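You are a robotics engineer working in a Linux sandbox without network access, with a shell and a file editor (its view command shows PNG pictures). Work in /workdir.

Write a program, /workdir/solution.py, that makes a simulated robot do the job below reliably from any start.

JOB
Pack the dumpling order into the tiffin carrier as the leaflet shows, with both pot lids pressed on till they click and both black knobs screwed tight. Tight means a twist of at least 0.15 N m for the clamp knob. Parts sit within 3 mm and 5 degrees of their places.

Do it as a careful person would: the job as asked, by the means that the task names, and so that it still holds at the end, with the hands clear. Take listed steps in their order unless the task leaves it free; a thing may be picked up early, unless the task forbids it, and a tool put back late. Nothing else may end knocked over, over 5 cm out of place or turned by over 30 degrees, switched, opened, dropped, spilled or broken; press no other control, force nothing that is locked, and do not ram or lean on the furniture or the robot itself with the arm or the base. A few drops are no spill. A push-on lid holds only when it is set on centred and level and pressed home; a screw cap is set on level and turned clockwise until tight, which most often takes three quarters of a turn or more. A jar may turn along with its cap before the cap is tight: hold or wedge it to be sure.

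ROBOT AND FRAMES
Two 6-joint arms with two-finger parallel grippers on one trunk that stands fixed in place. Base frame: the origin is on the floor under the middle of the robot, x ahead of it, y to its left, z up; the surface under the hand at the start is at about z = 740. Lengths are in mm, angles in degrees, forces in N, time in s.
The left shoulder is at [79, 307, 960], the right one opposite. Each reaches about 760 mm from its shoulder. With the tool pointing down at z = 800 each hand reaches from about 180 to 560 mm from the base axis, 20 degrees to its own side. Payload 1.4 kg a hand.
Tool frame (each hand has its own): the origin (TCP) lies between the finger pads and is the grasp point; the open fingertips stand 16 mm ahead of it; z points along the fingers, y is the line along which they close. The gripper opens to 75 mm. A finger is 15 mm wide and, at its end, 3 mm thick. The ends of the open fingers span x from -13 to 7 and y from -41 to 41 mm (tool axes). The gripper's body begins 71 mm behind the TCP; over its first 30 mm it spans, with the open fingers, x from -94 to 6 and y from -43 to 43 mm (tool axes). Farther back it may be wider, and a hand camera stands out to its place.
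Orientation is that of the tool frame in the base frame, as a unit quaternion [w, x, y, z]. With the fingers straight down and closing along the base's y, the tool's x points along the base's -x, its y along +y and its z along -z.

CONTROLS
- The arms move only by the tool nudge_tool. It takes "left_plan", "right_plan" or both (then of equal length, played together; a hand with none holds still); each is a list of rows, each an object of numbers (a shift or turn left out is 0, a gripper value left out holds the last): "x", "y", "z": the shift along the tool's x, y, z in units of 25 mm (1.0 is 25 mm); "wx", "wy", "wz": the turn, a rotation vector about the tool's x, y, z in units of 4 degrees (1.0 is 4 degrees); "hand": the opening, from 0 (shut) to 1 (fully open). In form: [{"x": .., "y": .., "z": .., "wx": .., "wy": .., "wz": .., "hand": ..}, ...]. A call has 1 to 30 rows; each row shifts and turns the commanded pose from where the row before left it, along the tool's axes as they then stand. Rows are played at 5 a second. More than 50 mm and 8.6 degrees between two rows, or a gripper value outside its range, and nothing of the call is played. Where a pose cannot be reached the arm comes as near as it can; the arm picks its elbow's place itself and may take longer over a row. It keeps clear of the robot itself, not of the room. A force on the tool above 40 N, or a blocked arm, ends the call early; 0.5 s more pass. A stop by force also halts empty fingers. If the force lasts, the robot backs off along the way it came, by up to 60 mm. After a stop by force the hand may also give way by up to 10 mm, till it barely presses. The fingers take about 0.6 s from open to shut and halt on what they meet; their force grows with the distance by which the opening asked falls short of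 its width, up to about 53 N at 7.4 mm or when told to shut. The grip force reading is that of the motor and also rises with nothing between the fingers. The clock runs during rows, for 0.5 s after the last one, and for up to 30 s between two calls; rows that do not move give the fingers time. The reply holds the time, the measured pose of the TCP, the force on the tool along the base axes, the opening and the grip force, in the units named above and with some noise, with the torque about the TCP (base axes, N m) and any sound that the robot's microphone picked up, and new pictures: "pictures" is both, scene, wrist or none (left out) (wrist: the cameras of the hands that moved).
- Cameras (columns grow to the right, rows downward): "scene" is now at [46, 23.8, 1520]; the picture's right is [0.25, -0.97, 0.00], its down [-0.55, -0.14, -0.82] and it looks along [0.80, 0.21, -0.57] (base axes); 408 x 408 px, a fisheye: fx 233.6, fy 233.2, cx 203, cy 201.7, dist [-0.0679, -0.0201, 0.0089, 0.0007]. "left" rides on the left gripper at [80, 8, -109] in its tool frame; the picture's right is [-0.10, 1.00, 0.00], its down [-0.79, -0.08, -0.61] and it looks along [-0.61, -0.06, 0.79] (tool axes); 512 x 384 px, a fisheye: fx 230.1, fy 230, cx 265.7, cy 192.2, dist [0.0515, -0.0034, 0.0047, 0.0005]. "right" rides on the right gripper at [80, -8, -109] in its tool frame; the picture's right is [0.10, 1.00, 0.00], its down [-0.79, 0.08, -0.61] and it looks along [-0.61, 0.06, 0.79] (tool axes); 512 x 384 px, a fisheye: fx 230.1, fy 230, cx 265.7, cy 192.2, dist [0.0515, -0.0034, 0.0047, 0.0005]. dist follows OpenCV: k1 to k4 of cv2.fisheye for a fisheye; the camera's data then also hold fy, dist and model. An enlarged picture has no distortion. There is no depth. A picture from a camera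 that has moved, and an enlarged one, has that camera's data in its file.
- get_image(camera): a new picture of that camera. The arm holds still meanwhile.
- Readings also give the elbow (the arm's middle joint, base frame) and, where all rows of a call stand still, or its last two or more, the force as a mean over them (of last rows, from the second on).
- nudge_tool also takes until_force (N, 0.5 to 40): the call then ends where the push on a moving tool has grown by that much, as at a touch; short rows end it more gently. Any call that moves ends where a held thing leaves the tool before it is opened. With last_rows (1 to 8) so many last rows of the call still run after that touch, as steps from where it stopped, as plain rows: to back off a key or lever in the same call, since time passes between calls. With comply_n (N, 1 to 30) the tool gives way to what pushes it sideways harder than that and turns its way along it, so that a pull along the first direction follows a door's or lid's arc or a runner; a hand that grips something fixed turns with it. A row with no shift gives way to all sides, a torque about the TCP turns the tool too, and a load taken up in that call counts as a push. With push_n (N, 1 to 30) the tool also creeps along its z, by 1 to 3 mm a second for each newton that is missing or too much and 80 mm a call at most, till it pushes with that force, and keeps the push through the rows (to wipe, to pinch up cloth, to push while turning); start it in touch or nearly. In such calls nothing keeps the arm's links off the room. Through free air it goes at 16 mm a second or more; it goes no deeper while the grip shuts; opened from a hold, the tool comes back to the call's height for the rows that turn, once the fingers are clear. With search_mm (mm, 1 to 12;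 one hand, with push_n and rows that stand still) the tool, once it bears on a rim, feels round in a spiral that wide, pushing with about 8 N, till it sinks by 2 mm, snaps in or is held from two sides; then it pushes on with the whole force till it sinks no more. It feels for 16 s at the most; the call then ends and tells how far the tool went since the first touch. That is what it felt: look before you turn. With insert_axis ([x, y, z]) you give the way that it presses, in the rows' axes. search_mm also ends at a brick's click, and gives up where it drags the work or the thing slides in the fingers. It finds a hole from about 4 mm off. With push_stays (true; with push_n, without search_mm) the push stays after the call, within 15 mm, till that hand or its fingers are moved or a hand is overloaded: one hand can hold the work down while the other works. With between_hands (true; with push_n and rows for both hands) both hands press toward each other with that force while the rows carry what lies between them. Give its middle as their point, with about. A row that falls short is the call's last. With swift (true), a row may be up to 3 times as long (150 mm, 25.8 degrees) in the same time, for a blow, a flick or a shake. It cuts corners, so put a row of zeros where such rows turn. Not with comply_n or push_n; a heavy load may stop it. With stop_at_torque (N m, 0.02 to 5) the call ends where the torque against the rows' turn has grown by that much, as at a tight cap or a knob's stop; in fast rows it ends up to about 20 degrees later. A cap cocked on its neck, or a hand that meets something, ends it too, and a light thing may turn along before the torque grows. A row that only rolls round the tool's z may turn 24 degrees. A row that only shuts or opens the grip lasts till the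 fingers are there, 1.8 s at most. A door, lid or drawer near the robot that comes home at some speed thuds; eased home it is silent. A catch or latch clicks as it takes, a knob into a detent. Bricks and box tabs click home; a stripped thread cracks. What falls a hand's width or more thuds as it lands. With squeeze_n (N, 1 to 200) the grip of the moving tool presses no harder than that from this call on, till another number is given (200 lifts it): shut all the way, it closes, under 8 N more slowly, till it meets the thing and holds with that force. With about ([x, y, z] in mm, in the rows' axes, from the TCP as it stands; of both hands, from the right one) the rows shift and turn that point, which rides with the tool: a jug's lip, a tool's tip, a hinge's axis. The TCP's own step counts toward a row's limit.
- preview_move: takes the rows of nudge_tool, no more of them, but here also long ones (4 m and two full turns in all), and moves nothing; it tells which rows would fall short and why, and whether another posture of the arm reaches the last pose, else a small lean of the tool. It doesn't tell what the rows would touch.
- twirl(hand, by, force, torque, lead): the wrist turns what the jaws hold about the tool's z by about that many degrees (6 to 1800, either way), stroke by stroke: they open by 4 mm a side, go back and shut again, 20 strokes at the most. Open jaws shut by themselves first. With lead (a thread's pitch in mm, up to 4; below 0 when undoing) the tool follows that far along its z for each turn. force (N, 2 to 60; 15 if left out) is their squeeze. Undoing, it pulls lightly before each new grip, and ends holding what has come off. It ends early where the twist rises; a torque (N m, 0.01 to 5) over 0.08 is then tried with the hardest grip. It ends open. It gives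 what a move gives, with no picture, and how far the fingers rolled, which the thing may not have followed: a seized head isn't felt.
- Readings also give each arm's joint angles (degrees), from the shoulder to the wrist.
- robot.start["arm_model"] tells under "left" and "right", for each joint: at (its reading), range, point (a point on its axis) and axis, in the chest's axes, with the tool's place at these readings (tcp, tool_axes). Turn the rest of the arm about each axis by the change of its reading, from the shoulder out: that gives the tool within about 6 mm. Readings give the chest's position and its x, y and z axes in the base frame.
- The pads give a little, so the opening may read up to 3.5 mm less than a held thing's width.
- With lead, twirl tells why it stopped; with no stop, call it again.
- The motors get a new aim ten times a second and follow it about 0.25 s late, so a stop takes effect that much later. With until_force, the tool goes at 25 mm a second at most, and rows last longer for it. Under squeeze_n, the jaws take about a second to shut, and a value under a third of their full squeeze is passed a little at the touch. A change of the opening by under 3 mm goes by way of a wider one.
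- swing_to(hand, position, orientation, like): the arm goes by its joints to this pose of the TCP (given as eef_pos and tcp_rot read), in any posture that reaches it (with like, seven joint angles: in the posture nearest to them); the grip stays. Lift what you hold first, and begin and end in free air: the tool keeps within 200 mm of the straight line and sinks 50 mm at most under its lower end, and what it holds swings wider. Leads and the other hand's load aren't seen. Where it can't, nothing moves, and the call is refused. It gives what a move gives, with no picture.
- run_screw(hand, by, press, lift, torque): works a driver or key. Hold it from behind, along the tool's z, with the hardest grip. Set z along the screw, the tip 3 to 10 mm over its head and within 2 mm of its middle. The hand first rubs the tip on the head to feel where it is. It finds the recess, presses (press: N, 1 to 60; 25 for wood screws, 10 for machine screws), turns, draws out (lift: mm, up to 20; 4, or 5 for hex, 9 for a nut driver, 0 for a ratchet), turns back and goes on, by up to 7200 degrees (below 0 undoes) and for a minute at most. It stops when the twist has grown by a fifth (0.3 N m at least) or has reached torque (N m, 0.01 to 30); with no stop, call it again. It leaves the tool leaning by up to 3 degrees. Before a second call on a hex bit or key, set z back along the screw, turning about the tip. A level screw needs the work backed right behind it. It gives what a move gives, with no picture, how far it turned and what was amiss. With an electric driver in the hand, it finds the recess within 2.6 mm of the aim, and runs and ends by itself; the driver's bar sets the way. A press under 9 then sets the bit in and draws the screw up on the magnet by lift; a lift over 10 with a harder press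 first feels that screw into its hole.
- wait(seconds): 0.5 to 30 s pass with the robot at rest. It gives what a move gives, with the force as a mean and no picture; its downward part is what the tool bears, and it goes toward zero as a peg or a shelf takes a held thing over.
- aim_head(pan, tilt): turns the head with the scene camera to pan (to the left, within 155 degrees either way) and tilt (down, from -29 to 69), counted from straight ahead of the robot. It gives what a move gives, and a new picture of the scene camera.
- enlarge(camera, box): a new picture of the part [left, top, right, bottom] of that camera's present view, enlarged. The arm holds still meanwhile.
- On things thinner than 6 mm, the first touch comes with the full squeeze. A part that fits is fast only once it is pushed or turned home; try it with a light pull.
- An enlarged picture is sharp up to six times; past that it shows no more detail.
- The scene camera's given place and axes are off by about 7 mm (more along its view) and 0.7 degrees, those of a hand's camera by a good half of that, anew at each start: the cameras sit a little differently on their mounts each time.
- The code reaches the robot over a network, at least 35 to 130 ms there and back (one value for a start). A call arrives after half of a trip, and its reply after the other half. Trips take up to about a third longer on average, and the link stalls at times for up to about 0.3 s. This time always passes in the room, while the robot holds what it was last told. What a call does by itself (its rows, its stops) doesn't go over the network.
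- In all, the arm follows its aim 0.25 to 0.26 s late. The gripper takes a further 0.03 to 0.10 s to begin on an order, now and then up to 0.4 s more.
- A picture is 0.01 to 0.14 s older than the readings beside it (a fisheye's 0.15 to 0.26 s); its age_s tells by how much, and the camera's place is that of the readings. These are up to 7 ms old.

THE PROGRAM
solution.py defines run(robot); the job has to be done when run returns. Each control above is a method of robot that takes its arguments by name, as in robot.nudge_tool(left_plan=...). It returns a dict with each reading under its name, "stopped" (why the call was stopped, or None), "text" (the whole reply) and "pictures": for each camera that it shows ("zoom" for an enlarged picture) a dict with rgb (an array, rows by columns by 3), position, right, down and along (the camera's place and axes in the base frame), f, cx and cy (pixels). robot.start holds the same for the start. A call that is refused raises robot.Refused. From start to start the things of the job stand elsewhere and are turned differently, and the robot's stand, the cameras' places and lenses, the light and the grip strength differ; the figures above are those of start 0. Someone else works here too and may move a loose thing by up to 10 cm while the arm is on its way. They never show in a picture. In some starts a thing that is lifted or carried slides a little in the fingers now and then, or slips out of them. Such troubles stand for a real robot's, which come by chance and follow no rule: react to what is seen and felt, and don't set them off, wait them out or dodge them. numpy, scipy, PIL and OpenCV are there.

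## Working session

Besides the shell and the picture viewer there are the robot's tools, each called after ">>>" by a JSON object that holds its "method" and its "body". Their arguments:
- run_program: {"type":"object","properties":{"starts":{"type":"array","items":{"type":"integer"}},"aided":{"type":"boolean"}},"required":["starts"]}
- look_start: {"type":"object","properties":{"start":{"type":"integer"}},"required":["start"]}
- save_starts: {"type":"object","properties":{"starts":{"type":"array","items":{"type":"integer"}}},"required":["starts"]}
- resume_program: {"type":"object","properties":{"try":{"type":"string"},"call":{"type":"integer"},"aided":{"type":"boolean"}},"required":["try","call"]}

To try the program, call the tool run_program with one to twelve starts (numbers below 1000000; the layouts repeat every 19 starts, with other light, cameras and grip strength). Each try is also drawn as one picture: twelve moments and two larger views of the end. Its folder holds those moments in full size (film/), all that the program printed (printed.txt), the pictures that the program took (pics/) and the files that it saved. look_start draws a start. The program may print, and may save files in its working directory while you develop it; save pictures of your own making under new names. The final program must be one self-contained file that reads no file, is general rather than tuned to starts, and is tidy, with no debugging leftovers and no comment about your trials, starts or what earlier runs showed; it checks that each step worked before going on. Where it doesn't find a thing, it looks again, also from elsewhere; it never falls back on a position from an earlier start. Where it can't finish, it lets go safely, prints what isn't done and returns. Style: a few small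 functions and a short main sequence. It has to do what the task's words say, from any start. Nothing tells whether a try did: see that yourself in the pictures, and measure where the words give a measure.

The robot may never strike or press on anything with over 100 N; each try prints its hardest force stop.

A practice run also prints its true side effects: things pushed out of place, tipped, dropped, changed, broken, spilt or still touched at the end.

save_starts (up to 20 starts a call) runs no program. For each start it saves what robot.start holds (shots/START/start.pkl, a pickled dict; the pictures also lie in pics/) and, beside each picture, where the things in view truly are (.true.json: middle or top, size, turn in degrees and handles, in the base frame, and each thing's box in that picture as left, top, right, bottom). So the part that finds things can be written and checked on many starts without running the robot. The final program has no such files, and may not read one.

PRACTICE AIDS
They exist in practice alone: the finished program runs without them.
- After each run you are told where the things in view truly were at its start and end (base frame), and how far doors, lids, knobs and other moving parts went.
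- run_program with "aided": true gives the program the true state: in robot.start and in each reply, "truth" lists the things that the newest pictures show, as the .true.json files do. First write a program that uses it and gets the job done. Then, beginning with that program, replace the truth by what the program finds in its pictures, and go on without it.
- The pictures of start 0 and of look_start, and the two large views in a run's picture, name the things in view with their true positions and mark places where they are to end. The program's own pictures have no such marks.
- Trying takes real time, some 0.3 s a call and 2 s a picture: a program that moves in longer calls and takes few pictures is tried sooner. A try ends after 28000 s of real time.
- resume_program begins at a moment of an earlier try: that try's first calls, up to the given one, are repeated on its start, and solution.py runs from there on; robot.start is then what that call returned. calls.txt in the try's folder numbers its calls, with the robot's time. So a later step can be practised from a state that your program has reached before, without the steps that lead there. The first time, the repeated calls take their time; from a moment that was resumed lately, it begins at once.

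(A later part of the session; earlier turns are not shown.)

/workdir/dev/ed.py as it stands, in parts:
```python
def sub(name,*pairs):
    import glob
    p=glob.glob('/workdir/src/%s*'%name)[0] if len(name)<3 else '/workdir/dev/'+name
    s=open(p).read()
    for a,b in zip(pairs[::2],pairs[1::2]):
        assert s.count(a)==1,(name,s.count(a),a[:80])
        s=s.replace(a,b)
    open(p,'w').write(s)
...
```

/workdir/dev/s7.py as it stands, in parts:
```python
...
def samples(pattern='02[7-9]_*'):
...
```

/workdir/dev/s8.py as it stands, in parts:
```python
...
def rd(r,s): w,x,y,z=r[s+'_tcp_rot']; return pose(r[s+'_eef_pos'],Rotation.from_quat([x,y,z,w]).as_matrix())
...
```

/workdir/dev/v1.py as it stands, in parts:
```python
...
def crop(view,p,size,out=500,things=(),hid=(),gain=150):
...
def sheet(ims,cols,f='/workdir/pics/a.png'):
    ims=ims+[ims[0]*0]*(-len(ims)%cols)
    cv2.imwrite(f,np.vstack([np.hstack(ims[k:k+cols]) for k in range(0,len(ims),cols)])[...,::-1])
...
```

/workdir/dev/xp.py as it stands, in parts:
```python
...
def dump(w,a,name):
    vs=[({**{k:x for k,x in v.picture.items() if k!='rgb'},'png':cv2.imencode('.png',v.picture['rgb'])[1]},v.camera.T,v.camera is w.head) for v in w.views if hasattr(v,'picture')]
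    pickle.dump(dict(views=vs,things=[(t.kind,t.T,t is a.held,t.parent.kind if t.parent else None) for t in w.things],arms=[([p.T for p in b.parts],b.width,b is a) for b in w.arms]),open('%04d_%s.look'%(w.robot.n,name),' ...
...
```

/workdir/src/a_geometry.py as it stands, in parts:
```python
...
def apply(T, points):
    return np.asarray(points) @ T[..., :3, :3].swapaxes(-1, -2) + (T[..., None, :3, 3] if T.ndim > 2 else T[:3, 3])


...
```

```bash
cd /workdir; cat src/i_main.py; cat dev/exp.py dev/xp.py dev/load.py; cat solution.py
```

```text
# ---------------------------------------------------------------- the job

# A step brings a thing of a kind to x and z in the frame of its holder; one with no way to place it screws a knob down.
Step = collections.namedtuple("Step", "place kind holder x z")
LEAFLET = [Step(thread, "blue tin", "frame", 0, PLATE),
           *(Step(set_in, "parcel", "blue tin", x, TIN_FLOOR) for x in BAYS),
           Step(thread, "yellow tin", "frame", 0, PLATE + TIN_HEIGHT),
           *(Step(set_in, "parcel", "yellow tin", x, TIN_FLOOR) for x in BAYS),
           Step(thread, "red tin", "frame", 0, PLATE + 2 * TIN_HEIGHT),
           Step(set_in, "dish", "red tin", 0, TIN_FLOOR),
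           *(Step(set_in, "pot", "red tin", x, TIN_FLOOR) for x in RINGS),
           *(Step(cap, "lid", "red tin", x, LID_SEAT) for x in RINGS),
           Step(thread, "cover", "frame", 0, PLATE + 3 * TIN_HEIGHT),
           Step(thread, "handle", "frame", 0, KNOB_SEAT - STRAP),
           *(Step(thread, "knob", "frame", x, THREAD_TOP) for x in (-ROD, ROD)),
           # One knob is run part way down first, or the other would lever the handle's far end up.
           Step(None, "knob", "frame", ROD, KNOB_SEAT + 1),
           *(Step(None, "knob", "frame", x, KNOB_SEAT) for x in (-ROD, ROD))]


def open_steps(world):
    return [step for step in LEAFLET if world.packed.get(step) not in world.things]


def pack(world, step):
    """Brings the easiest thing of the step's kind to its place; if none can be brought, one is got nearer."""
    holder, loose = world.of_kind(step.holder)[0], world.loose(step.kind)
    options = seats(loose[0], step.x, step.z)
    goals = [(holder.T @ T, cost) for T, cost in options]
    loose = [thing for thing in loose if thing.at[2] > TABLE + PLATE] or loose
    ways = {thing: way for thing in loose if (way := find_way(world, thing, goals))}
    if not ways:
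        return bring_near(world, min(loose, key=lambda thing: thing.at[0]), goals)
    thing = min(ways, key=lambda thing: ways[thing].cost)
    arm = ways[thing].arm
    pick_up(world, arm, thing, ways[thing].grasp)
    step.place(world, arm, holder, easiest_seat(world, arm, holder, options))
    world.packed[step] = thing


def tighten(world, step):
    knob = min(world.of_kind("knob"), key=lambda knob: abs(knob.local[0, 3] - step.x))
    screw(world, knob, step.z == KNOB_SEAT)
    world.packed[step] = knob


def outlook(arm, x, y, z, pitch=0, roll=0):
    """A pose from which the hand's camera overlooks the table; y and roll count toward the arm's own side."""
    side = SIDES[arm.side]
    return pose((x, y * side, z), attitude(-8 * side, pitch) @ rot(0, 0, roll * side))


def get_ready(world):
    """Finds the parts, and learns where the hands and their cameras truly are."""
    play({arm: sweep(arm.q, PARKED, 5) for arm in world.arms})
    world.survey()
    for arm in world.arms:
        world.find_fingertips(arm)
        arm.follow(sweep(arm.q, arm.aim(outlook(arm, 430, 220, 940)), 5))
        world.find_bearings(arm)
        for T in (outlook(arm, 560, 250, 920, pitch=30), outlook(arm, 480, 260, 900, roll=75)):
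            travel(world, arm, T)
            world.look(arm, reach=10)
        park(world, arm)


def lay_down(world, arm):
    """Lifts the held thing clear and puts it on a free spot that the hand reaches, or back where it was taken."""
    thing, (tool, floor) = arm.held, arm.origin
    go(arm, shifted(arm.hand.T, (clearance_over(world, arm, thing.T) or 20) * UP), 6)
    world.look(arm, {arm.pads: slide(thing, 6, 6)}, reach=14)
    back = tool @ inv(arm.hand.T) @ thing.T
    goals = [(shifted(back, (floor - apply(back, thing.shape.corners)[:, 2].min()) * UP), 2 + tilt_of(back) + floor - TABLE)]
    for k, spot in enumerate(itertools.islice(free_spots(world, thing), 200)):
        goals += [(T, k / 20) for T in alike(thing, spot)[::1 if thing.shape.period else 3]]
    set_down(world, arm, easiest_seat(world, arm, ROOM, goals))


def withdraw(world, arm):
    """Ends whatever the hand was doing: it lays down what it still holds, opens and parks."""
    if thing := arm.held:
        arm.grip(0, GRIPS.get(thing.kind, TIN_GRIP)[0])
        if is_gripped(arm, thing):
            lay_down(world, arm)
        else:
            arm.held = None
            world.forget(thing)
    if abs(arm.target - PARKED).max() > 5:
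        arm.grip(min(arm.width + 8, 75))
        if clearance(world, arm, arm.q[None], arm.width, None)[0] < WIDE:
            go(arm, backed(arm.hand.T, 40), 8)
        park(world, arm)
    arm.reset()


def find_missing(world):
    """Looks for what the scene camera didn't find with the hands' cameras."""
    for arm, (x, y) in itertools.product(world.arms, ((480, 120), (480, 380), (380, 200))):
        if world.missing():
            use(world, arm)
            travel(world, arm, outlook(arm, x, y, 960, pitch=15), 75)
            world.look(arm)
            world.seek(TopView([arm.snap()], world.bounds))
    expect(not world.missing(), "not found: %s" % ", ".join(world.missing()))


def clear_hands(world):
    for arm in world.arms:
        withdraw(world, arm)


def take_stock(world):
    clear_hands(world)
    world.survey()
    find_missing(world)


def frame_is_near(world):
    frame = world.of_kind("frame")[0]
    return (frame.at[0] < max(world.bounds[0] + 42, 430) + 20 and abs(frame.at[1]) < 50
            and abs(wrap(yaw_of(frame.T) - 90, 180)) < 15)


def advance(world, step):
    if not world.packed and not frame_is_near(world):
        fetch_frame(world)
    else:
        (pack if step.place else tighten)(world, step)


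def attempt(action, world, *details):
    """Whether the action went through without a setback."""
    try:
        action(world, *details)
        return True
    except (Setback, world.robot.Refused) as trouble:
        print("Setback:", trouble)
        return False


def work(world):
    """Does the open steps in order, and takes stock after each setback. Returns when done or getting nowhere."""
    tries, sure = collections.Counter(), True
    while (steps := open_steps(world)) and tries[steps[0]] < 8:
        tries[steps[0]] += 1
        sure = (sure and not world.missing() or attempt(take_stock, world)) and attempt(advance, world, steps[0])


def run(robot):
    world = World(robot)
    attempt(get_ready, world)
    work(world)
    if not any(attempt(clear_hands, world) for _ in range(3)):
        print("Not done: clearing the hands")
    for step in open_steps(world):
        print("Not done: %s the %s (%s)" % ("placing" if step.place else "screwing down", step.kind, step.holder))
hook()
import traceback
def attempt(action,w,*a):
    try: action(w,*a); return True
    except (Setback,w.robot.Refused) as e:
        print('Setback [%d]'%w.robot.n,str(e)[:90],[f.name for f in traceback.extract_tb(e.__traceback__) if f.name not in('h','expect','attempt','advance')][-3:])
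        w.setbacks=getattr(w,'setbacks',0)+1
        if w.setbacks>12: raise RuntimeError('too many setbacks')
        return False
def finish(w):
    try: work(w)
    except Exception: print('!',traceback.format_exc()[-500:])
    w.setbacks=0; attempt(clear_hands,w); print('! open',[LEAFLET.index(s) for s in open_steps(w)]); final(w)
def experiment(robot):
    w=World(Recorder(robot)); attempt(get_ready,w); checkpoint(w,'ready'); finish(w)
def tool(x,y,z,heading=0,tilt=0,roll=0):
    return pose((x,y,z),rot(0,0,heading)@rot(0,-tilt,0)@rot(0,0,roll)@DOWN)
fmt=lambda v:'['+' '.join('%.1f'%x for x in v)+']'
def dump(w,a,name):
    vs=[({**{k:x for k,x in v.picture.items() if k!='rgb'},'png':cv2.imencode('.png',v.picture['rgb'])[1]},v.camera.T,v.camera is w.head) for v in w.views if hasattr(v,'picture')]
    pickle.dump(dict(views=vs,things=[(t.kind,t.T,t is a.held,t.parent.kind if t.parent else None) for t in w.things],arms=[([p.T for p in b.parts],b.width,b is a) for b in w.arms]),open('%04d_%s.look'%(w.robot.n,name),'wb'))
def undump(f):
    d=pickle.load(open(f,'rb')); parts=[]; things=[]
    for Ts,width,me in d['arms']:
        ps=[Thing('part',T) for T in Ts]
        for p,sh in zip(ps,(FOREARM_SHAPE,WRIST_SHAPE,hand_shape(round(width)))): p.shape,p.margin=sh,1.5
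        parts+=ps
        if me: hand,wd=ps[2],width
    for k,T,held,par in d['things']:
        t=Thing(k,T,hand if held else None); t.held,t.par=held,par; things.append(t)
        if held and k=='parcel': t.shape=parcel_shape(wd+.5)
    views=[View({**p,'rgb':cv2.imdecode(p['png'],1)},Thing('camera',T,None if sc else hand)) for p,T,sc in d['views']]
    return views,things,things+parts,hand
def hook():
    v0=View.__init__
    def vi(s,p,c): v0(s,p,c); s.picture=p
    View.__init__=vi
    import inspect,traceback
    g=globals(); look0,arrive0,survey0=World.look,Arm.arrive,World.survey
    def look(w,a,free={},close=(),reach=6.):
        h=a.hand.T; old={t:t.local for t in list(free)+([a.pads] if a.held else [])}; sh=look0(w,a,free,close,reach)
        name='_'.join(f.function for f in inspect.stack(0)[2:0:-1])
        print('[%d] %s %.2f'%(w.robot.n,name,agreement(sh)),a.side[0],fmt(gap(h,a.hand.T)),*[f'| {t.kind} {sh[a.held if t is a.pads else t][0]:.2f} {fmt(gap(np.eye(4) if t is a.pads else T,t.local))}' for t,T in old.items()],
              *['LOW %s %.2f/%d'%(t.kind,*v) for t,v in sh.items() if v[0]<.25 and v[1]>25],flush=True); shot(w,name); dump(w,a,name); return sh
    def arrive(a,G,tol,spots=((0,0,0),),tries=4):
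        n=a.robot.n; arrive0(a,G,tol,spots,tries); print('    arrive %d miss %.1f'%(a.robot.n-n,a.miss(G,spots)),fmt(gap(G,a.hand.T)) if a.miss(G,spots)>tol else '')
    def survey(w):
        old={t:t.at for t in w.things}; survey0(w)
        print('[%d] survey'%w.robot.n,len(w.things),w.missing(),*(['new %s %s'%(t.kind,fmt([*t.at,yaw_of(t.T)])) for t in w.things if t not in old] if old else []),*['gone %s %s'%(t.kind,fmt(p)) for t,p in old.items() if t not in w.things],flush=True)
    fu0=World.follow_up
    def fu(w,t,v): p=t.at; fu0(w,t,v); print('   follow_up',t.kind,fmt(p),'->',fmt(t.at))
    World.look,Arm.arrive,World.survey,World.follow_up=look,arrive,survey,fu
    log=open('log.txt','w'); import builtins
    def pr(*a,**k):
        builtins.print(*a,file=log,flush=True)
        if str(a[0]).startswith(('Setback','Not done','t=','!')): builtins.print(*a)
    g['print']=pr
    def wrapf(name,before=None,after=None):
        f=g[name]
        @functools.wraps(f)
        def h(*a,**k):
            if before: before(*a,**k)
            r=f(*a,**k)
            if after: after(*a,**k)
            return r
        g[name]=h
    def bp(w,step): print('== step',LEAFLET.index(step),step.kind,step.x,'[%d] t=%.0f'%(w.robot.n,w.robot.t),flush=True); checkpoint(w,'s%d_%d'%(LEAFLET.index(step),w.robot.n))
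    wrapf('pack',bp); wrapf('tighten',bp)
    wrapf('fetch_frame',lambda w:checkpoint(w,'fetch_%d'%w.robot.n))
    wrapf('draw_frame',lambda w,f,p:(print('== draw',fmt([*f.at,yaw_of(f.T)]),'->',fmt(p[-1][:2,3])),checkpoint(w,'draw_%d'%w.robot.n)),lambda w,f,p:print('   frame',fmt([*f.at,yaw_of(f.T)])))
    ih=g['is_home']
    def ih2(w,a,t): r=ih(w,a,t); print('-- home',t.kind,r); return r
    g['is_home']=ih2
    wrapf('take_stock',lambda w:checkpoint(w,'stock_%d'%w.robot.n))
    wrapf('pick_up',lambda w,a,t,gr:print('-- pick',t.kind,fmt([*t.at,yaw_of(t.T)]),a.side,'cost %.1f tilt %.0f'%(gr.cost,180-tilt_of(t.T@gr.pick)),fmt(gr.hold[:3,3]),flush=True),lambda w,a,t,gr:print('   width',a.width))
    def al(w,a,*_): g['_last']=a.held
    def lies(w,a,*_):
        t=_last; print('-- lies',t.kind,fmt([*t.local[:3,3],yaw_of(t.local)]),'world',fmt([*t.at,yaw_of(t.T)]),flush=True)
    for n in ('set_down','set_in','cap','thread'): wrapf(n,al,lies)
    def lg(w,a,holder,seat): state(a,'let go',holder)
    wrapf('let_go',lg)
    wrapf('rake',lambda w,t,a,tool,s:(print('-- rake',t.kind,fmt([*t.at,yaw_of(t.T)]),a.side,'tilt %.0f'%(180-tilt_of(tool)),fmt(s)),checkpoint(w,'rake_%d'%w.robot.n)))
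    wrapf('bring_near',lambda w,t,go:print('-- near',t.kind))
    tw0=Arm.twirl
    def tw(a,angle): r=tw0(a,angle); print('   twirl',r,a.width,fmt(a.hand.at),[l for l in a.reply['text'].split('\n') if not l.startswith(('left_','right_','chest','head ','time'))]); return r
    Arm.twirl=tw
    LEAFLET[:]=[s._replace(place=g[s.place.__name__]) if s.place else s for s in LEAFLET]
def final(w):
    print('t=%.0f calls %d'%(w.robot.t,w.robot.n)); checkpoint(w,'end')
    for t in w.things:
        if t.parent or t.kind=='frame': print('  ',t.kind,fmt([*t.at,yaw_of(t.T)]),fmt([*t.local[:3,3],yaw_of(t.local)]))
ALL=np.array([5,5,5,5,5,5.])
def truth(r,*names):
    for t in r.get('truth') or []:
        if any(n in t['name'] for n in names): print('      T',t['name'],t['centre'],'size',t['size'],'yaw',t['yaw'],'tilt',t.get('tilt'),t.get('foot_top_z'))
def tsnap(w,a,*names): truth(w.robot.get_image(camera=a.side),*names)
def state(a,tag,holder=None):
    r=a.reply; t=a.held
    print('   ',tag,'[%d]'%a.robot.n,'hand',fmt(a.hand.at),'F',r[a.side+'_wrist_force'],'M',r[a.side+'_torque'],'w',a.width,*([fmt((inv(holder.T)@t.T)[:3,3]),'tilt %.1f'%tilt_of(t.T)] if t and holder else []))
import glob,sys,pickle,time,json
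sys.path.insert(0,'/workdir/dev')
for f in sorted(glob.glob('/workdir/src/*.py')): exec(compile(open(f).read(),f,'exec'))
from view import *
np.set_printoptions(precision=2,suppress=True,linewidth=170)
def overlay(view,things,others,scale=2,gain=130):
    im=cv2.resize(np.clip(view.rgb*gain,0,255).astype(np.uint8),None,fx=scale,fy=scale,interpolation=cv2.INTER_CUBIC)
    for t in things:
        p,n,l=view.edges(t,others)
        if len(p)==0: continue
        W=apply(t.T,p); off,cl,sc=view.match(W,n@t.T[:3,:3].T,l,1.5)
        for uv,o,c,s in zip(view.pixels(W),off,cl,sc):
            ok=c>.5 and abs(o)<2*np.hypot(.35/s,.2)+.2
            cv2.circle(im,tuple((((uv+.5)*scale-.5)*16).astype(int)),14,(0,255,255) if ok else (255,0,255),-1,cv2.LINE_AA,4)
    return im
def from_truth(truth):
    out=[]
    for t in truth:
        n=t['name']; c=t['centre']
        k={'carrier frame':'frame','steamed leaf parcel':'parcel','sauce tin':'red tin','sauce pot':'pot','chilli dish':'dish','tin cover':'cover','carrying handle':'handle','sauce pot lid':'lid','parcel tin':'blue tin' if c[1]>100 else 'yellow tin'}.get(n,n)
        out.append(Thing(k,flat(c[0],c[1],t['foot_top_z'][0],t['yaw'])))
    return out
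exec(compile(open('/workdir/dev/rec.py').read(),'rec.py','exec'))
exec(compile(open('/workdir/dev/xp.py').read(),'xp.py','exec'))
import os; os.environ['OMP_NUM_THREADS']='1'; os.environ['OPENBLAS_NUM_THREADS']='1'
import sys; sys.path.insert(0,'/workdir/dev')
import load,traceback
exec(compile(open('/workdir/dev/exp.py').read(),'/workdir/dev/exp.py','exec'),load.__dict__)
def run(robot):
    try: load.experiment(robot)
    except Exception:
        t=traceback.format_exc(); load.print(t) if hasattr(load,'print') else 0; print('CRASH',t[-300:])
```

```bash
cd /workdir; cp -r src src_bak5; cat dev/rec.py; ls runs/027_start24 | head -30; head -30 runs/027_start24/log.txt; cat dev/d1.py; cat dev/ed.py
```

```text
"""development only: records calls, saves overlays and checkpoints"""
import os,pickle,time,copy
class Recorder:
    def __init__(s,robot,n=0): s._r=robot; s.start=robot.start; s.Refused=robot.Refused; s.n=n; s.f=open('calls.pkl','wb'); s.t=robot.start.get('time',0)
    def __getattr__(s,name):
        if name.startswith('__'): raise AttributeError(name)
        def f(**k):
            t0=time.time(); r=getattr(s._r,name)(**k); s.n+=1; s.t=r.get('time',s.t)
            pickle.dump((s.n,name,k,{a:b for a,b in r.items() if a!='pictures'},time.time()-t0),s.f); s.f.flush()
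            if r.get('stopped'): print('   [%d] stopped:'%s.n,r['stopped'][:110])
            if 'sound' in r['text'].lower() or 'heard' in r['text'].lower(): print('   [%d]'%s.n,[l for l in r['text'].split('\n') if 'sound' in l.lower() or 'heard' in l.lower()])
            return r
        return f
    def __getstate__(s): return {'n':s.n}
    def __setstate__(s,d): s.__dict__.update(d)
def calls(run):
    out=[]
    with open(glob.glob(f'/workdir/runs/{run}*/calls.pkl')[0],'rb') as f:
        while True:
            try: out.append(pickle.load(f))
            except EOFError: return out
def checkpoint(world,name):
    v=world.__dict__.pop('views',None)
    pickle.dump(world,open(name+".pkl","wb")); world.views=v; pass
def restore(robot,run,name):
    w=pickle.load(open(glob.glob(f'/workdir/runs/{run}*/{name}.pkl')[0],'rb')); R=Recorder(robot,w.robot.n); w.robot=R
    for t in w.things: t.shape=SHAPES[t.kind]
    for a in w.arms: a.robot=R; a.parts[0].shape,a.parts[1].shape=FOREARM_SHAPE,WRIST_SHAPE
    return w
def shot(world,name,views=None,things=None):
    ims=[overlay(v,things or world.things,world.hiders(),1) for v in (views or world.views)]
    H=max(i.shape[0] for i in ims); ims=[np.pad(i,((0,H-i.shape[0]),(0,0),(0,0))) for i in ims]
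    cv2.imwrite('%04d_%s.jpg'%(world.robot.n,name),np.hstack(ims)[...,::-1],[1,90])
0018_attempt_get_ready.jpg
0018_attempt_get_ready.look
0020_attempt_get_ready.jpg
0020_attempt_get_ready.look
0027_attempt_get_ready.jpg
0027_attempt_get_ready.look
0029_attempt_get_ready.jpg
0029_attempt_get_ready.look
0045_reach_for_see.jpg
0045_reach_for_see.look
0049_reach_for_see.jpg
0049_reach_for_see.look
0053_pick_up_check_held.jpg
0053_pick_up_check_held.look
0055_set_down_check_held.jpg
0055_set_down_check_held.look
0060_set_down_see.jpg
0060_set_down_see.look
0064_reach_for_see.jpg
0064_reach_for_see.look
0067_reach_for_see.jpg
0067_reach_for_see.look
0071_pick_up_check_held.jpg
0071_pick_up_check_held.look
0073_set_down_check_held.jpg
0073_set_down_check_held.look
0078_set_down_see.jpg
0078_set_down_see.look
0080_reach_for_see.jpg
0080_reach_for_see.look
[12] survey 18 {'blue tin': 1}
[18] attempt_get_ready 0.73 l [-0.6 -1.8 -2.3 -0.2 0.4 -0.6]
[20] attempt_get_ready 0.66 l [0.4 -1.1 1.3 0.6 0.0 0.4]
[27] attempt_get_ready 0.83 r [-4.1 -0.5 0.1 -0.2 0.2 0.0]
[29] attempt_get_ready 0.78 r [1.0 -0.6 -0.4 0.7 -0.5 -0.1]
[42] survey 19 {} new blue tin [642.2 282.2 740.0 96.2]
-- pick parcel [400.3 57.5 740.0 15.8] left cost 0.0 tilt 0 [0.0 0.0 23.5]
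[45] reach_for_see 0.71 l [-0.7 3.1 -1.7 0.3 -0.1 0.1] | parcel 0.90 [0.2 -0.1 -0.0 0.0 0.0 -0.5] LOW handle 0.22/54
    arrive 3 miss 1.4 
[49] reach_for_see 0.72 l [-0.2 -0.4 0.3 -0.0 0.1 -0.0] | parcel 0.85 [-0.1 0.0 -0.0 -0.0 0.0 -0.1]
[53] pick_up_check_held 0.76 l [0.0 0.0 -0.5 0.1 0.0 -0.0] | pads 1.00 [-1.4 -0.3 -2.1 0.0 1.9 -0.4]
   width 22.6
[55] set_down_check_held 0.68 l [-1.2 -1.2 0.8 -0.2 -0.1 -0.4] | pads 0.98 [-1.5 -0.3 -2.2 0.0 2.6 -0.4]
    arrive 1 miss 0.8 
    let go [57] hand [392.4 181.0 761.4] F [-0.9, 0.4, 0.0] M [0.02, 0.0, 0.01] w 22.6 [393.7 180.7 740.1] tilt 0.2
[60] set_down_see 0.66 l [0.3 1.0 0.1 -0.0 0.0 0.2] | parcel 0.79 [-0.1 0.8 -0.0 0.0 -0.0 -0.6]
-- lies parcel [393.9 180.8 740.0 -0.6] world [393.9 180.8 740.0 -0.6]
-- pick parcel [397.1 -32.7 740.0 60.4] right cost 0.0 tilt 0 [0.0 0.0 23.5]
[64] reach_for_see 0.78 r [-1.7 -1.6 -0.5 0.2 -0.1 0.0] | parcel 0.91 [-0.4 0.2 -0.0 0.0 0.0 -0.1] LOW parcel 0.00/29
    arrive 2 miss 1.2 
[67] reach_for_see 0.79 r [0.2 0.1 0.2 0.1 0.2 -0.1] | parcel 0.94 [-0.2 0.2 -0.0 -0.0 0.0 -0.3]
[71] pick_up_check_held 0.79 r [-0.4 0.1 -0.5 0.0 0.0 -0.0] | pads 0.98 [-2.1 0.1 -2.2 -0.0 0.1 0.3]
   width 24.7
[73] set_down_check_held 0.71 r [-2.7 0.4 0.4 -0.1 -0.2 0.2] | pads 0.50 [-1.9 -0.0 0.5 0.0 0.6 0.2]
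    arrive 1 miss 1.3 
    let go [75] hand [392.2 -360.6 765.0] F [0.1, -0.3, 0.3] M [0.0, 0.01, 0.02] w 21.6 [394.0 -360.6 740.9] tilt 0.1
[78] set_down_see 0.72 r [-0.0 -0.2 -0.2 0.0 0.0 -0.0] | parcel 0.84 [-0.6 -1.1 -0.0 0.0 -0.0 -0.5]
-- lies parcel [393.4 -361.1 740.0 -0.5] world [393.4 -361.1 740.0 -0.5]
-- pick pot [372.5 -104.2 740.0 -0.7] right cost 0.0 tilt 0 [0.0 0.0 25.0]
[80] reach_for_see 0.68 r [-0.4 0.6 0.4 -0.3 0.1 -0.1] | pot 0.96 [0.2 0.8 0.0 -0.0 0.0 -0.0]
from load import *
def ld(run,name):
    w=pickle.load(open(glob.glob(f'/workdir/runs/{run}*/{name}.pkl')[0],'rb')); return w
def why(w,arm,thing,T,tool,opening,hold):
    s=thing.T; thing.T=T; poses=backed(T@tool,np.arange(0,120,8.)); q=arm.joints(poses)
    r=(arm.room(poses).min(),clearance(w,arm,q,opening,thing).round(1)); thing.T=s; return r
if __name__=='__main__':
  for run in ('019_start10','019_start2'):
    w=ld(run,'end'); t=[t for t in w.of_kind('parcel') if t.parent][0]; print(run,fmt(t.local[:3,3]),yaw_of(t.local))
    G=grasps('parcel')
    for a in w.arms:
        c=G.cost+strain(a,t.T@G.pick)
        for g in np.argsort(c)[:4]:
            print(a.side,'%.1f'%c[g],fmt(G.hold[g][:3,3]),'%.0f'%(180-tilt_of(G.hold[g])),*why(w,a,t,t.T,G.pick[g],G.opening[g],G.hold[g]))
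def sub(name,*pairs):
    import glob
    p=glob.glob('/workdir/src/%s*'%name)[0] if len(name)<3 else '/workdir/dev/'+name
    s=open(p).read()
    for a,b in zip(pairs[::2],pairs[1::2]):
        assert s.count(a)==1,(name,s.count(a),a[:80])
        s=s.replace(a,b)
    open(p,'w').write(s)
def fn(name,start,new,end=None):
    """replaces the def that begins with start (up to the next def/class/constant at the same indent)"""
    import glob,re
    p=glob.glob('/workdir/src/%s*'%name)[0]; s=open(p).read()
    assert s.count(start)==1,(name,s.count(start),start)
    a=s.index(start); ind=len(start)-len(start.lstrip())
    m=re.compile(r'\n\n+ {0,%d}\S'%ind).search(s,a); b=m.start() if m else len(s.rstrip())
    s=s[:a]+new.strip('\n')+s[b:] if new.strip() else s[:a].rstrip('\n')+s[b:]
    open(p,'w').write(s)
```

```bash
cd /workdir; cat dev/p1.py; cat dev/mock.py; cat dev/s7.py; cat dev/s8.py
```

```text
from load import *
import maps
W=pickle.load(open('/workdir/dev/worlds.pkl','rb'))
class Fake:
    class Refused(Exception): pass
    def __init__(s,k): s.start=pickle.load(open(f'/workdir/shots/{k}/start.pkl','rb'))
    def aim_head(s,**k): return s.start
def world(s):
    w=World(Fake(s)); w.things=[Thing(k,T) for k,T in W[s][0]]; w.bounds=tuple(W[s][1:3]); w.ground=ndimage.maximum_filter(W[s][3],25); w.busy=None; w.leeway=CELL*ndimage.distance_transform_edt(W[s][3]==TABLE)-6
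    for a in w.arms: a.target=PARKED
    return w
import load as L
out=[]
def pick_up(w,a,t,g):
    out.append('%s:%s%.1f(t%.0f)'%(t.kind[:3],a.side[0],g.cost+strain(a,t.T@g.pick),180-tilt_of(t.T@g.pick))); a.hand.T=t.T@g.pick; a.pads.local=np.eye(4); a.held=t; t.parent,t.local=a.pads,inv(g.hold); w.busy=a
def set_down(w,a,spot): t=a.held; t.parent,t.local,a.held=None,spot,None; out.append('->'+fmt([*t.at[:2],yaw_of(t.T)]).replace('.0',''))
def place(w,a,h,seat): t=a.held; t.parent,t.local,a.held=h,flat(*seat[:3,3],yaw_of(seat)),None
def rake(w,t,a,tool,stroke): out.append('**rake %s %s %s t%.0f room %.0f off %s stroke %s'%(t.kind,fmt([*t.at[:2],yaw_of(t.T)]),a.side[0],180-tilt_of(tool),a.room(tool),fmt(apply(inv(t.T)@tool,(0,0,16))),fmt(stroke))); t.T=shifted(t.T,stroke)
def draw_frame(w,f,path):
    for a in w.arms: rod_grasp(w,a,f,path)
    f.T=path[-1]; out.append('\n   ')
bn=L.bring_near
def bring_near(w,t,g): out.append('**near'); bn(w,t,g)
L.pick_up,L.set_down,L.rake,L.draw_frame,L.bring_near=pick_up,set_down,rake,draw_frame,bring_near
L.LEAFLET[:]=[s._replace(place=place) if s.place else s for s in LEAFLET]
L.screw=lambda w,k,t:out.append('screw '+stand_over(w,k)[0].side[0]); L.park=lambda w,a:0; Arm.reset=lambda a:0; L.take_stock=lambda w:0; L.print=lambda *a:out.append('!!'+' '.join(map(str,a)))
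def sim(s):
    w=world(s); t0=time.time(); out[:]=[f's{s}']; work(w)
    print(*out,len(open_steps(w)),'%.0fs'%(time.time()-t0),flush=True)
if __name__=='__main__':
    multiprocessing.Pool(2).map(sim,[int(s) for s in sys.argv[1:]] or range(19),1)
"""whole sequence on an ideal robot, with the looks stubbed; random setbacks with a seed"""
from load import *
import load as L,random,traceback
W=pickle.load(open('/workdir/dev/worlds.pkl','rb'))
SLACK*=0
class Mock:
    class Refused(Exception): pass
    def __init__(s,k):
        s.start=pickle.load(open(f'/workdir/shots/{k}/start.pkl','rb')); s.n=0; s.rows=0; s.width={a:75 for a in SIDES}; s.tw=0
        def rd(a): w,x,y,z=s.start[a+'_tcp_rot']; return pose(s.start[a+'_eef_pos'],Rotation.from_quat([x,y,z,w]).as_matrix())
        s.T={a:rd(a) for a in SIDES}
    def aim_head(s,**k): return s.start
    def reply(s,**k):
        s.n+=1; r=dict(stopped=None,heard=random.choice(['snap',None]),**k)
        for a in SIDES:
            x,y,z,w=Rotation.from_matrix(s.T[a][:3,:3]).as_quat(); r.update({a+'_tcp_rot':[w,x,y,z],a+'_eef_pos':s.T[a][:3,3],a+'_gripper_width':s.width[a]})
        return r
    def nudge_tool(s,**k):
        json.dumps(k)
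        for a in SIDES:
            for ro in k.get(a+'_plan',[]):
                d=np.array([25*ro.get(c,0) for c in 'xyz']); t=np.array([4.*ro.get('w'+c,0) for c in 'xyz']); s.rows+=1
                assert norm(d)<=50 and norm(t)<=8.6 and 0<=ro.get('hand',0)<=1 and len(k[a+'_plan'])<=30
                s.T[a]=s.T[a]@pose(d,rot(t))
                if 'hand' in ro:
                    s.width[a]=ro['hand']*75
                    if ro['hand']==0 and 'squeeze_n' in k:
                        p=s.w.arms[a=='right'].hand.at[None]; t=min(s.w.things,key=lambda t:t.distance(p)[0])
                        s.width[a]=5.8 if t.kind=='frame' else GRIPS.get(t.kind,TIN_GRIP)[1]
        return s.reply()
    def swing_to(s,**k): json.dumps(k); return s.reply()
    def twirl(s,**k):
        json.dumps(k); key=s.T[k['hand']][1,3]>0; s.kn=getattr(s,'kn',{}); left=s.kn.get(key,1620); d=min(left,k['by']); s.kn[key]=left-d
        r=s.reply(**{'fingers rolled':d}); r['stopped']=None if d==k['by'] else 'torque'
        return r
def sim(arg):
    k,p=arg; random.seed(k); R=Mock(k); w=R.w=World(R); w.things=[Thing(kd,T) for kd,T in W[k][0]]; w.bounds=tuple(W[k][1:3]); w.ground=ndimage.maximum_filter(W[k][3],25); w.leeway=CELL*ndimage.distance_transform_edt(W[k][3]==TABLE)-6
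    out=[]; L.print=lambda *a:out.append(' '.join(map(str,a))[9:]); gone=[]
    def look(w,a,free={},close=(),reach=6.):
        R.n+=1+len(close)+bool(close); v=(.1,100) if random.random()<p else (.8,100); return collections.defaultdict(lambda:v)
    f0=World.__dict__.get('f0',World.forget); World.f0=f0
    def forget(w,t): gone.append(t); f0(w,t)
    def survey(w): R.n+=10; w.things+=[Thing(t.kind,flat(*t.at[:2],TABLE,yaw_of(t.T))) for t in gone]; gone[:]=[]
    World.look,World.survey,World.forget=look,survey,forget; t0=time.time()
    try:
        play({arm: sweep(arm.q, PARKED, 5) for arm in w.arms}); work(w); clear_hands(w)
    except Exception: out.append(traceback.format_exc()[-700:])
    print('s%d'%k,'calls',R.n,'rows',R.rows,'open',len(open_steps(w)),'%.0fs'%(time.time()-t0),out,flush=True)
if __name__=='__main__':
    multiprocessing.Pool(2).map(sim,[(int(s),float(sys.argv[1])) for s in sys.argv[2:] or range(19)],1)
from v1 import *
def samples(pattern='02[7-9]_*'):
    for run in sorted(glob.glob('/workdir/runs/'+pattern)):
        fs=sorted(glob.glob(run+'/*look_down.look'))
        if not fs: continue
        C={n:r for n,_,_,r,_ in calls(os.path.basename(run))}
        for f in fs:
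            n=int(os.path.basename(f)[:4]); views,things,hid,hand=undump(f)
            aim=apply(hand.T,(55,0,75)); p=min([t for t in things if t.par and 'tin' in t.par],key=lambda t:norm(t.at-aim))
            tin=max([t for t in things if 'tin' in t.kind and t.par=='frame'],key=lambda t:t.at[2])
            T=C[n-2].get('truth') or []
            tt=[t for t in T if 'tin' in t['name'] and norm(t['centre']-tin.at-(0,0,18))<14]
            tp=[t for t in T if p.kind in t['name'].split()[-1] and norm(t['centre']-p.at-(0,0,9))<16]
            if not tt or not tp: continue
            R=rot(0,0,wrap(tt[0]['yaw']-yaw_of(tin.T),180)+yaw_of(tin.T))
            true=(np.array(tp[0]['centre'])-tt[0]['centre'])@R
            yield os.path.basename(run)[4:],n,views,things,hid,hand,p,tin,true[:2],tp[0]
if __name__=='__main__':
    for run,n,views,things,hid,hand,p,tin,true,tp in samples():
        est=apply(inv(tin.T),p.at)[:2]; eye=apply(inv(tin.T),views[0].camera.at)-apply(inv(tin.T),p.at)
        print(run,n,p.kind,tin.kind,'est',fmt(est),'true',fmt(true),'err',fmt(est-true),'tilt',tp['tilt'],tp['foot_top_z'],'eye',fmt(eye))
from v1 import *
def rd(r,s): w,x,y,z=r[s+'_tcp_rot']; return pose(r[s+'_eef_pos'],Rotation.from_quat([x,y,z,w]).as_matrix())
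def cases():
  for run in sorted(glob.glob('/workdir/runs/02[14-9]_*')):
    fs=sorted(glob.glob(run+'/*.look'))
    if not fs: continue
    CC=calls(os.path.basename(run)); C={n:r for n,_,_,r,_ in CC}; K={n:k for n,_,k,_,_ in CC}
    for i,f in enumerate(fs):
        if 'pick_up_check_held' not in f or 'reach_for_see' not in fs[i-1]: continue
        j=i
        while j+1<len(fs) and 'align_check' in fs[j+1]: j+=1
        if j==i: continue
        d=pickle.load(open(f,'rb'))
        idx=[k for k,t in enumerate(d['things']) if t[2]][0]
        if d['things'][idx][0]!='parcel': continue
        side=['left','right'][[a[2] for a in d['arms']].index(True)]
        n0,n1,n2=(int(os.path.basename(fs[k])[:4]) for k in (i-1,i,j))
        v0,t0,_,h0=undump(fs[i-1]); v1,t1,hid1,h1=undump(f); v2,t2,hid,h2=undump(fs[j])
        g=[n for n in range(n0,n1) if 'squeeze_n' in K[n]][0]
        hg=h0.T@inv(rd(C[n0],side))@rd(C[g],side); P0=inv(hg)@t0[idx].T
        tin=max([t for t in t2 if 'tin' in t.kind and t.par=='frame'],key=lambda t:t.at[2]); p=t2[idx]
        T=C[n2].get('truth') or []
        tt=[t for t in T if 'parcel tin' in t['name'] and norm(t['centre']-tin.at-(0,0,18))<14]
        tp=[t for t in T if 'leaf parcel' in t['name'] and norm(t['centre']-p.at-(0,0,8.5))<16]
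        if not tt or not tp: continue
        R=rot(0,0,wrap(tt[0]['yaw']-yaw_of(tin.T),180)+yaw_of(tin.T))
        true=(np.array(tp[0]['centre'])-tt[0]['centre'])@R+(0,0,18)
        yield os.path.basename(run)[4:],n2,P0,h2,p,tin,true,tp[0],C[g][side+'_gripper_width'],C[n2][side+'_gripper_width'],t0[idx],(v1,t1,hid1,h1,idx),(v2,t2,hid)
if __name__=='__main__':
  E=[]
  for run,n2,P0,h2,p,tin,true,tp,wg,w2,p0,*_ in cases():
    c=lambda T:apply(inv(tin.T)@T,(0,0,8.5))
    s=np.sign((inv(tin.T)@h2.T)[1,0])
    e1,e2=(c(p.T)-true)*(1,s,1),(c(h2.T@P0)-true)*(1,s,1); E.append([*e1,*e2])
    print(run,n2,tin.kind[:3],'z0 %.0f'%p0.at[2],'pitch %.0f'%np.degrees(np.arcsin(P0[0,2])),'askew %.0f'%np.degrees(np.arcsin(P0[1,0])),'w',wg,w2,'fit',fmt(e1),'pre',fmt(e2),'tilt %.0f'%tilt_of(p.T),tp['tilt'])
  E=np.array(E); print(E.mean(0),E.std(0))
```

```bash
cd /workdir/dev; export OMP_NUM_THREADS=1 OPENBLAS_NUM_THREADS=1; python3 - <<'E'
from ed import *
sub('s8.py',"hg=h0.T@inv(rd(C[n0],side))@rd(C[g],side)","m0=max(n for n in C if n<=n0 and side+'_tcp_rot' in C[n]); hg=h0.T@inv(rd(C[m0],side))@rd(C[g],side)",
"C[n2][side+'_gripper_width']","C[max(n for n in C if n<=n2 and side+'_tcp_rot' in C[n])][side+'_gripper_width']")
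E
python3 s8.py; python3 s7.py; cat v1.py v2.py
```

```text
start0 267 blu z0 740 pitch 1 askew 0 w 23.4 23.4 fit [-0.1 -0.8 0.9] pre [-0.9 -1.7 2.3] tilt 6 6
start0 291 blu z0 740 pitch 10 askew 0 w 24.1 24.1 fit [-0.8 -0.5 0.7] pre [-1.1 -1.2 -1.2] tilt 0 1
start0 322 blu z0 740 pitch -0 askew 0 w 24.8 23.8 fit [-0.7 -2.0 -2.1] pre [-1.7 -3.6 -1.4] tilt 0 1
start0 393 yel z0 740 pitch 0 askew -0 w 22.8 22.8 fit [0.3 0.5 1.7] pre [1.9 -1.8 -1.7] tilt 6 6
start0 420 yel z0 740 pitch -30 askew 0 w 22.8 22.8 fit [0.2 1.0 -1.4] pre [-1.6 0.4 0.4] tilt 5 12
start0 464 yel z0 740 pitch 0 askew 0 w 22.4 22.8 fit [-0.2 0.3 -1.4] pre [1.6 -1.1 1.9] tilt 0 1
start13 227 blu z0 740 pitch -10 askew -0 w 22.4 22.4 fit [-1.6 -1.2 -1.3] pre [-0.8 -0.8 -0.9] tilt 6 6
start13 251 blu z0 740 pitch -9 askew 0 w 22.6 22.6 fit [0.6 -1.7 -0.6] pre [-1.3 -0.8 -0.6] tilt 6 6
start13 274 blu z0 740 pitch -10 askew 0 w 24.4 24.4 fit [-0.4 -4.0 -1.6] pre [-0.9 -2.2 -2.0] tilt 0 1
start13 340 yel z0 740 pitch -10 askew -0 w 24.0 24.0 fit [-1.1 -1.1 -3.1] pre [0.7 -0.7 -2.7] tilt 6 5
start13 358 yel z0 740 pitch -20 askew 0 w 23.8 24.0 fit [0.2 -3.3 -1.4] pre [-0.3 -1.7 -2.0] tilt 6 7
start13 380 yel z0 740 pitch -46 askew 0 w 21.2 21.2 fit [-2.0 -1.4 -3.2] pre [-0.5 0.8 -0.7] tilt 0 1
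start16 249 blu z0 740 pitch 0 askew -0 w 22.4 22.4 fit [-0.1 -2.3 -0.6] pre [1.0 -0.3 -2.0] tilt 6 5
start16 282 blu z0 740 pitch 0 askew -0 w 25.0 25.0 fit [0.1 0.6 -1.7] pre [1.1 1.6 -0.8] tilt 6 6
start16 302 blu z0 740 pitch 0 askew 0 w 22.1 22.4 fit [-0.4 0.1 -2.1] pre [0.5 1.1 -1.4] tilt 1 1
start16 403 yel z0 740 pitch -10 askew -0 w 24.0 24.0 fit [-1.1 0.5 1.2] pre [-1.2 0.4 -1.4] tilt 6 7
start16 435 yel z0 740 pitch -20 askew 20 w 24.6 24.6 fit [1.7 -3.8 -1.6] pre [0.6 -1.7 -2.9] tilt 6 7
start16 472 yel z0 787 pitch -38 askew -0 w 24.3 24.3 fit [-0.1 3.3 -0.6] pre [-2.3 3.4 0.1] tilt 0 6
start16 532 yel z0 787 pitch -38 askew -0 w 21.8 21.4 fit [0.3 6.8 -5.1] pre [-0.8 11.6 -4.4] tilt 0 30
start6 253 blu z0 740 pitch -0 askew 0 w 23.2 23.2 fit [-0.5 0.7 -1.8] pre [-1.2 0.2 -0.8] tilt 6 6
start6 279 blu z0 740 pitch -10 askew 0 w 22.6 22.6 fit [0.8 -1.8 -0.7] pre [1.3 -0.2 -1.7] tilt 6 6
start20 228 blu z0 740 pitch 0 askew 0 w 22.6 22.6 fit [1.9 -0.2 -2.8] pre [1.8 -0.9 -2.9] tilt 6 7
start20 247 blu z0 740 pitch 10 askew 0 w 22.6 22.6 fit [0.1 -0.7 -1.7] pre [2.1 -1.1 -1.4] tilt 8 9
start20 269 blu z0 740 pitch 0 askew 0 w 22.6 22.6 fit [0.3 -0.6 -2.2] pre [-0.7 -1.5 -2.3] tilt 0 3
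start20 408 yel z0 740 pitch 0 askew -0 w 22.2 22.2 fit [-1.3 -0.9 -1.8] pre [0.1 -1.3 -1.6] tilt 6 6
start20 492 yel z0 787 pitch 0 askew -0 w 22.6 22.6 fit [-0.7 1.4 0.1] pre [-0.0 1.3 -0.0] tilt 6 6
start20 537 yel z0 740 pitch -19 askew 0 w 22.2 22.2 fit [0.1 -3.3 -2.5] pre [0.8 -2.9 -3.4] tilt 8 8
start21 210 blu z0 740 pitch 10 askew -0 w 22.4 22.4 fit [0.2 -0.9 1.6] pre [-1.3 -1.0 -1.2] tilt 5 5
start21 271 blu z0 740 pitch 0 askew -0 w 22.1 22.1 fit [0.1 -2.1 -3.7] pre [1.6 -3.5 -2.7] tilt 6 6
start21 363 blu z0 751 pitch 21 askew -0 w 21.4 21.4 fit [0.4 0.0 0.6] pre [1.8 -4.6 1.4] tilt 5 7
start21 413 blu z0 740 pitch 10 askew 0 w 24.1 24.1 fit [-0.9 0.5 -1.2] pre [-1.0 0.2 2.2] tilt 6 2
start21 443 blu z0 740 pitch 1 askew -0 w 22.5 22.6 fit [0.4 0.0 -2.5] pre [-0.3 0.0 -1.1] tilt 0 0
start21 564 yel z0 740 pitch 10 askew 0 w 22.6 22.6 fit [0.0 0.1 -2.2] pre [-0.8 -0.1 -1.7] tilt 6 5
start21 588 yel z0 740 pitch 0 askew 0 w 22.6 22.8 fit [1.7 -1.2 -1.8] pre [0.1 -2.6 -1.8] tilt 6 6
start21 613 yel z0 740 pitch -0 askew -0 w 21.4 21.4 fit [0.5 -0.5 -3.5] pre [-1.1 -1.4 -4.1] tilt 0 1
[-0.05 -0.53 -1.41 -0.08 -0.5  -1.28] [0.84 1.96 1.53 1.2  2.59 1.56]
start20 235 parcel blue tin est [-50.4 -1.3] true [-51.0 1.0] err [0.6 -2.3] tilt 0 [751.0, 768.0] eye [-16.5 20.0 174.7]
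start20 254 parcel blue tin est [49.6 1.0] true [50.0 1.0] err [-0.4 0.0] tilt 0 [751.0, 768.0] eye [-2.4 22.2 177.4]
start20 276 parcel blue tin est [-1.0 -2.0] true [-1.0 -0.0] err [0.0 -2.0] tilt 0 [751.0, 768.0] eye [-7.9 24.6 176.0]
start20 291 parcel blue tin est [-1.2 -0.7] true [-1.0 2.0] err [-0.3 -2.7] tilt 0 [751.0, 768.0] eye [-7.8 23.9 175.4]
start20 415 parcel yellow tin est [-51.6 0.2] true [-51.0 -0.0] err [-0.6 0.2] tilt 0 [787.0, 804.0] eye [40.3 -16.7 193.3]
start20 499 parcel yellow tin est [-48.2 -2.5] true [-48.0 -2.2] err [-0.2 -0.4] tilt 0 [787.0, 804.0] eye [1.5 28.2 179.5]
start20 514 parcel yellow tin est [-48.1 -0.4] true [-48.0 -1.0] err [-0.1 0.6] tilt 0 [787.0, 804.0] eye [0.3 27.4 180.9]
start20 544 parcel yellow tin est [51.0 3.7] true [51.1 3.1] err [-0.0 0.6] tilt 0 [787.0, 804.0] eye [-14.3 18.8 174.1]
start20 561 parcel yellow tin est [47.4 -0.4] true [48.0 1.0] err [-0.6 -1.4] tilt 0 [787.0, 804.0] eye [-13.3 21.7 172.9]
start21 217 parcel blue tin est [-48.5 -1.8] true [-49.0 -2.0] err [0.5 0.2] tilt 0 [751.0, 768.0] eye [-10.9 5.2 182.8]
start21 235 parcel blue tin est [-51.2 0.5] true [-52.0 -0.0] err [0.8 0.5] tilt 0 [751.0, 768.0] eye [-8.8 3.6 181.4]
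start21 253 parcel blue tin est [-49.8 0.1] true [-51.0 -0.0] err [1.2 0.1] tilt 0 [751.0, 768.0] eye [-11.2 4.4 181.1]
start21 278 parcel blue tin est [50.7 -3.3] true [51.0 -3.0] err [-0.3 -0.3] tilt 0 [751.0, 768.0] eye [4.4 -24.3 182.2]
start21 298 parcel blue tin est [47.4 -1.7] true [48.0 -2.0] err [-0.6 0.3] tilt 0 [751.0, 768.0] eye [8.3 -26.2 180.3]
start21 314 parcel blue tin est [49.6 3.6] true [50.0 0.0] err [-0.4 3.6] tilt 0 [751.0, 768.0] eye [7.3 -30.8 181.9]
start21 330 parcel blue tin est [47.9 -3.8] true [49.0 -4.0] err [-1.1 0.2] tilt 0 [751.0, 768.0] eye [9.3 -23.8 183.3]
start21 421 parcel blue tin est [49.6 -1.0] true [50.0 -0.0] err [-0.4 -1.0] tilt 0 [751.0, 768.0] eye [9.8 -21.7 199.1]
start21 456 parcel blue tin est [-1.9 -1.4] true [-1.0 -0.0] err [-0.9 -1.3] tilt 0 [751.0, 768.0] eye [3.8 -24.2 179.8]
start21 474 parcel blue tin est [2.2 -0.9] true [2.0 0.0] err [0.2 -0.9] tilt 0 [751.0, 768.0] eye [1.2 -24.5 179.4]
start21 491 parcel blue tin est [0.7 -0.3] true [1.0 1.0] err [-0.2 -1.4] tilt 0 [751.0, 768.0] eye [2.7 -24.7 179.6]
start21 571 parcel yellow tin est [-50.0 0.5] true [-51.0 -0.0] err [1.0 0.5] tilt 0 [787.0, 804.0] eye [-8.9 -24.7 202.1]
start21 598 parcel yellow tin est [50.5 -0.2] true [51.0 -1.1] err [-0.6 0.9] tilt 0 [787.0, 804.0] eye [3.6 -26.5 179.5]
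start21 620 parcel yellow tin est [-1.2 -0.2] true [-1.0 -0.0] err [-0.2 -0.2] tilt 0 [787.0, 804.0] eye [5.4 -28.0 178.7]
start21 690 dish red tin est [0.1 -0.2] true [-1.0 -0.0] err [1.1 -0.2] tilt 0 [823.0, 843.0] eye [-13.9 -21.4 179.3]
start21 722 pot red tin est [-54.7 -0.7] true [-55.0 -0.0] err [0.3 -0.7] tilt 0 [823.0, 845.0] eye [-8.1 -22.4 183.7]
start21 745 pot red tin est [54.4 -1.1] true [54.0 -2.0] err [0.4 0.9] tilt 0 [823.0, 845.0] eye [19.8 15.6 177.8]
from load import *
def crop(view,p,size,out=500,things=(),hid=(),gain=150):
    uv=view.pixels(p); h=view.f[0]*size/2/norm(p-view.camera.at); s=out/(2*h)
    M=np.array([[s,0,out/2-s*uv[0]],[0,s,out/2-s*uv[1]]])
    rgb=view.picture['rgb'] if hasattr(view,'picture') else view.rgb*view.grey
    im=cv2.warpAffine(np.clip(255*(rgb/view.grey*gain/255)**.75,0,255).astype(np.uint8),M,(out,out),flags=cv2.INTER_CUBIC)
    for t in things:
        P,n,l=view.edges(t,hid)
        if len(P)==0: continue
        W=apply(t.T,P); off,cl,sc=view.match(W,n@t.T[:3,:3].T,l,1.5)
        for q,o,c,k in zip(view.pixels(W),off,cl,sc):
            ok=c>.5 and abs(o)<2*np.hypot(.35/k,.2)+.2
            cv2.circle(im,tuple(((M[:,:2]@q+M[:,2])*16).astype(int)),24,(0,255,255) if ok else (255,0,255),-1,cv2.LINE_AA,4)
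    return im
def sheet(ims,cols,f='/workdir/pics/a.png'):
    ims=ims+[ims[0]*0]*(-len(ims)%cols)
    cv2.imwrite(f,np.vstack([np.hstack(ims[k:k+cols]) for k in range(0,len(ims),cols)])[...,::-1])
if __name__=='__main__':
    ims=[]
    for run,ns in [('021_start10',(215,220,229,233,248,272))]:
        for n in ns:
            views,things,hid,hand=undump(glob.glob(f'/workdir/runs/{run}/{n:04d}*.look')[0])
            p=min([t for t in things if t.kind=='parcel'],key=lambda t:norm(t.at-hand.at))
            ims.append(crop(views[0],apply(p.T,(0,0,8)),120,500,things,hid))
    sheet(ims,3)
from v1 import *
ims=[]; run=sys.argv[1]; kind=sys.argv[2]; size=float(sys.argv[3]); cols=int(sys.argv[4])
for n in map(int,sys.argv[5:]):
    views,things,hid,hand=undump(glob.glob(f'/workdir/runs/{run}/{n:04d}*.look')[0])
    p=min([t for t in things if t.kind==kind],key=lambda t:norm(t.at-hand.at))
    for v in views:
        im=crop(v,apply(p.T,(0,0,8)),size,500,things,hid); cv2.putText(im,str(n),(4,20),0,.7,(255,0,0),2); ims.append(im)
sheet(ims,cols)
```

```bash
cd /workdir/dev; export OMP_NUM_THREADS=1 OPENBLAS_NUM_THREADS=1; cat > s9.py <<'E'
from s7 import *
S=list(samples()); pickle.dump([(run,n) for run,n,*_ in S],open('/tmp/sl.pkl','wb'))
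ims=[]
for run,n,views,things,hid,hand,p,tin,true,tp in S:
    if (run,n) in (('start20',235),('start20',291),('start21',314),('start21',491)):
        for v in views[1:3]:
            im=crop(v,apply(p.T,(0,0,8)),100,500,[p],hid,gain=260); cv2.putText(im,'%s %d'%(run,n),(4,20),0,.7,(255,0,0),2); ims.append(im)
sheet(ims,4)
E
python3 s9.py
```

```text
(no output)
```

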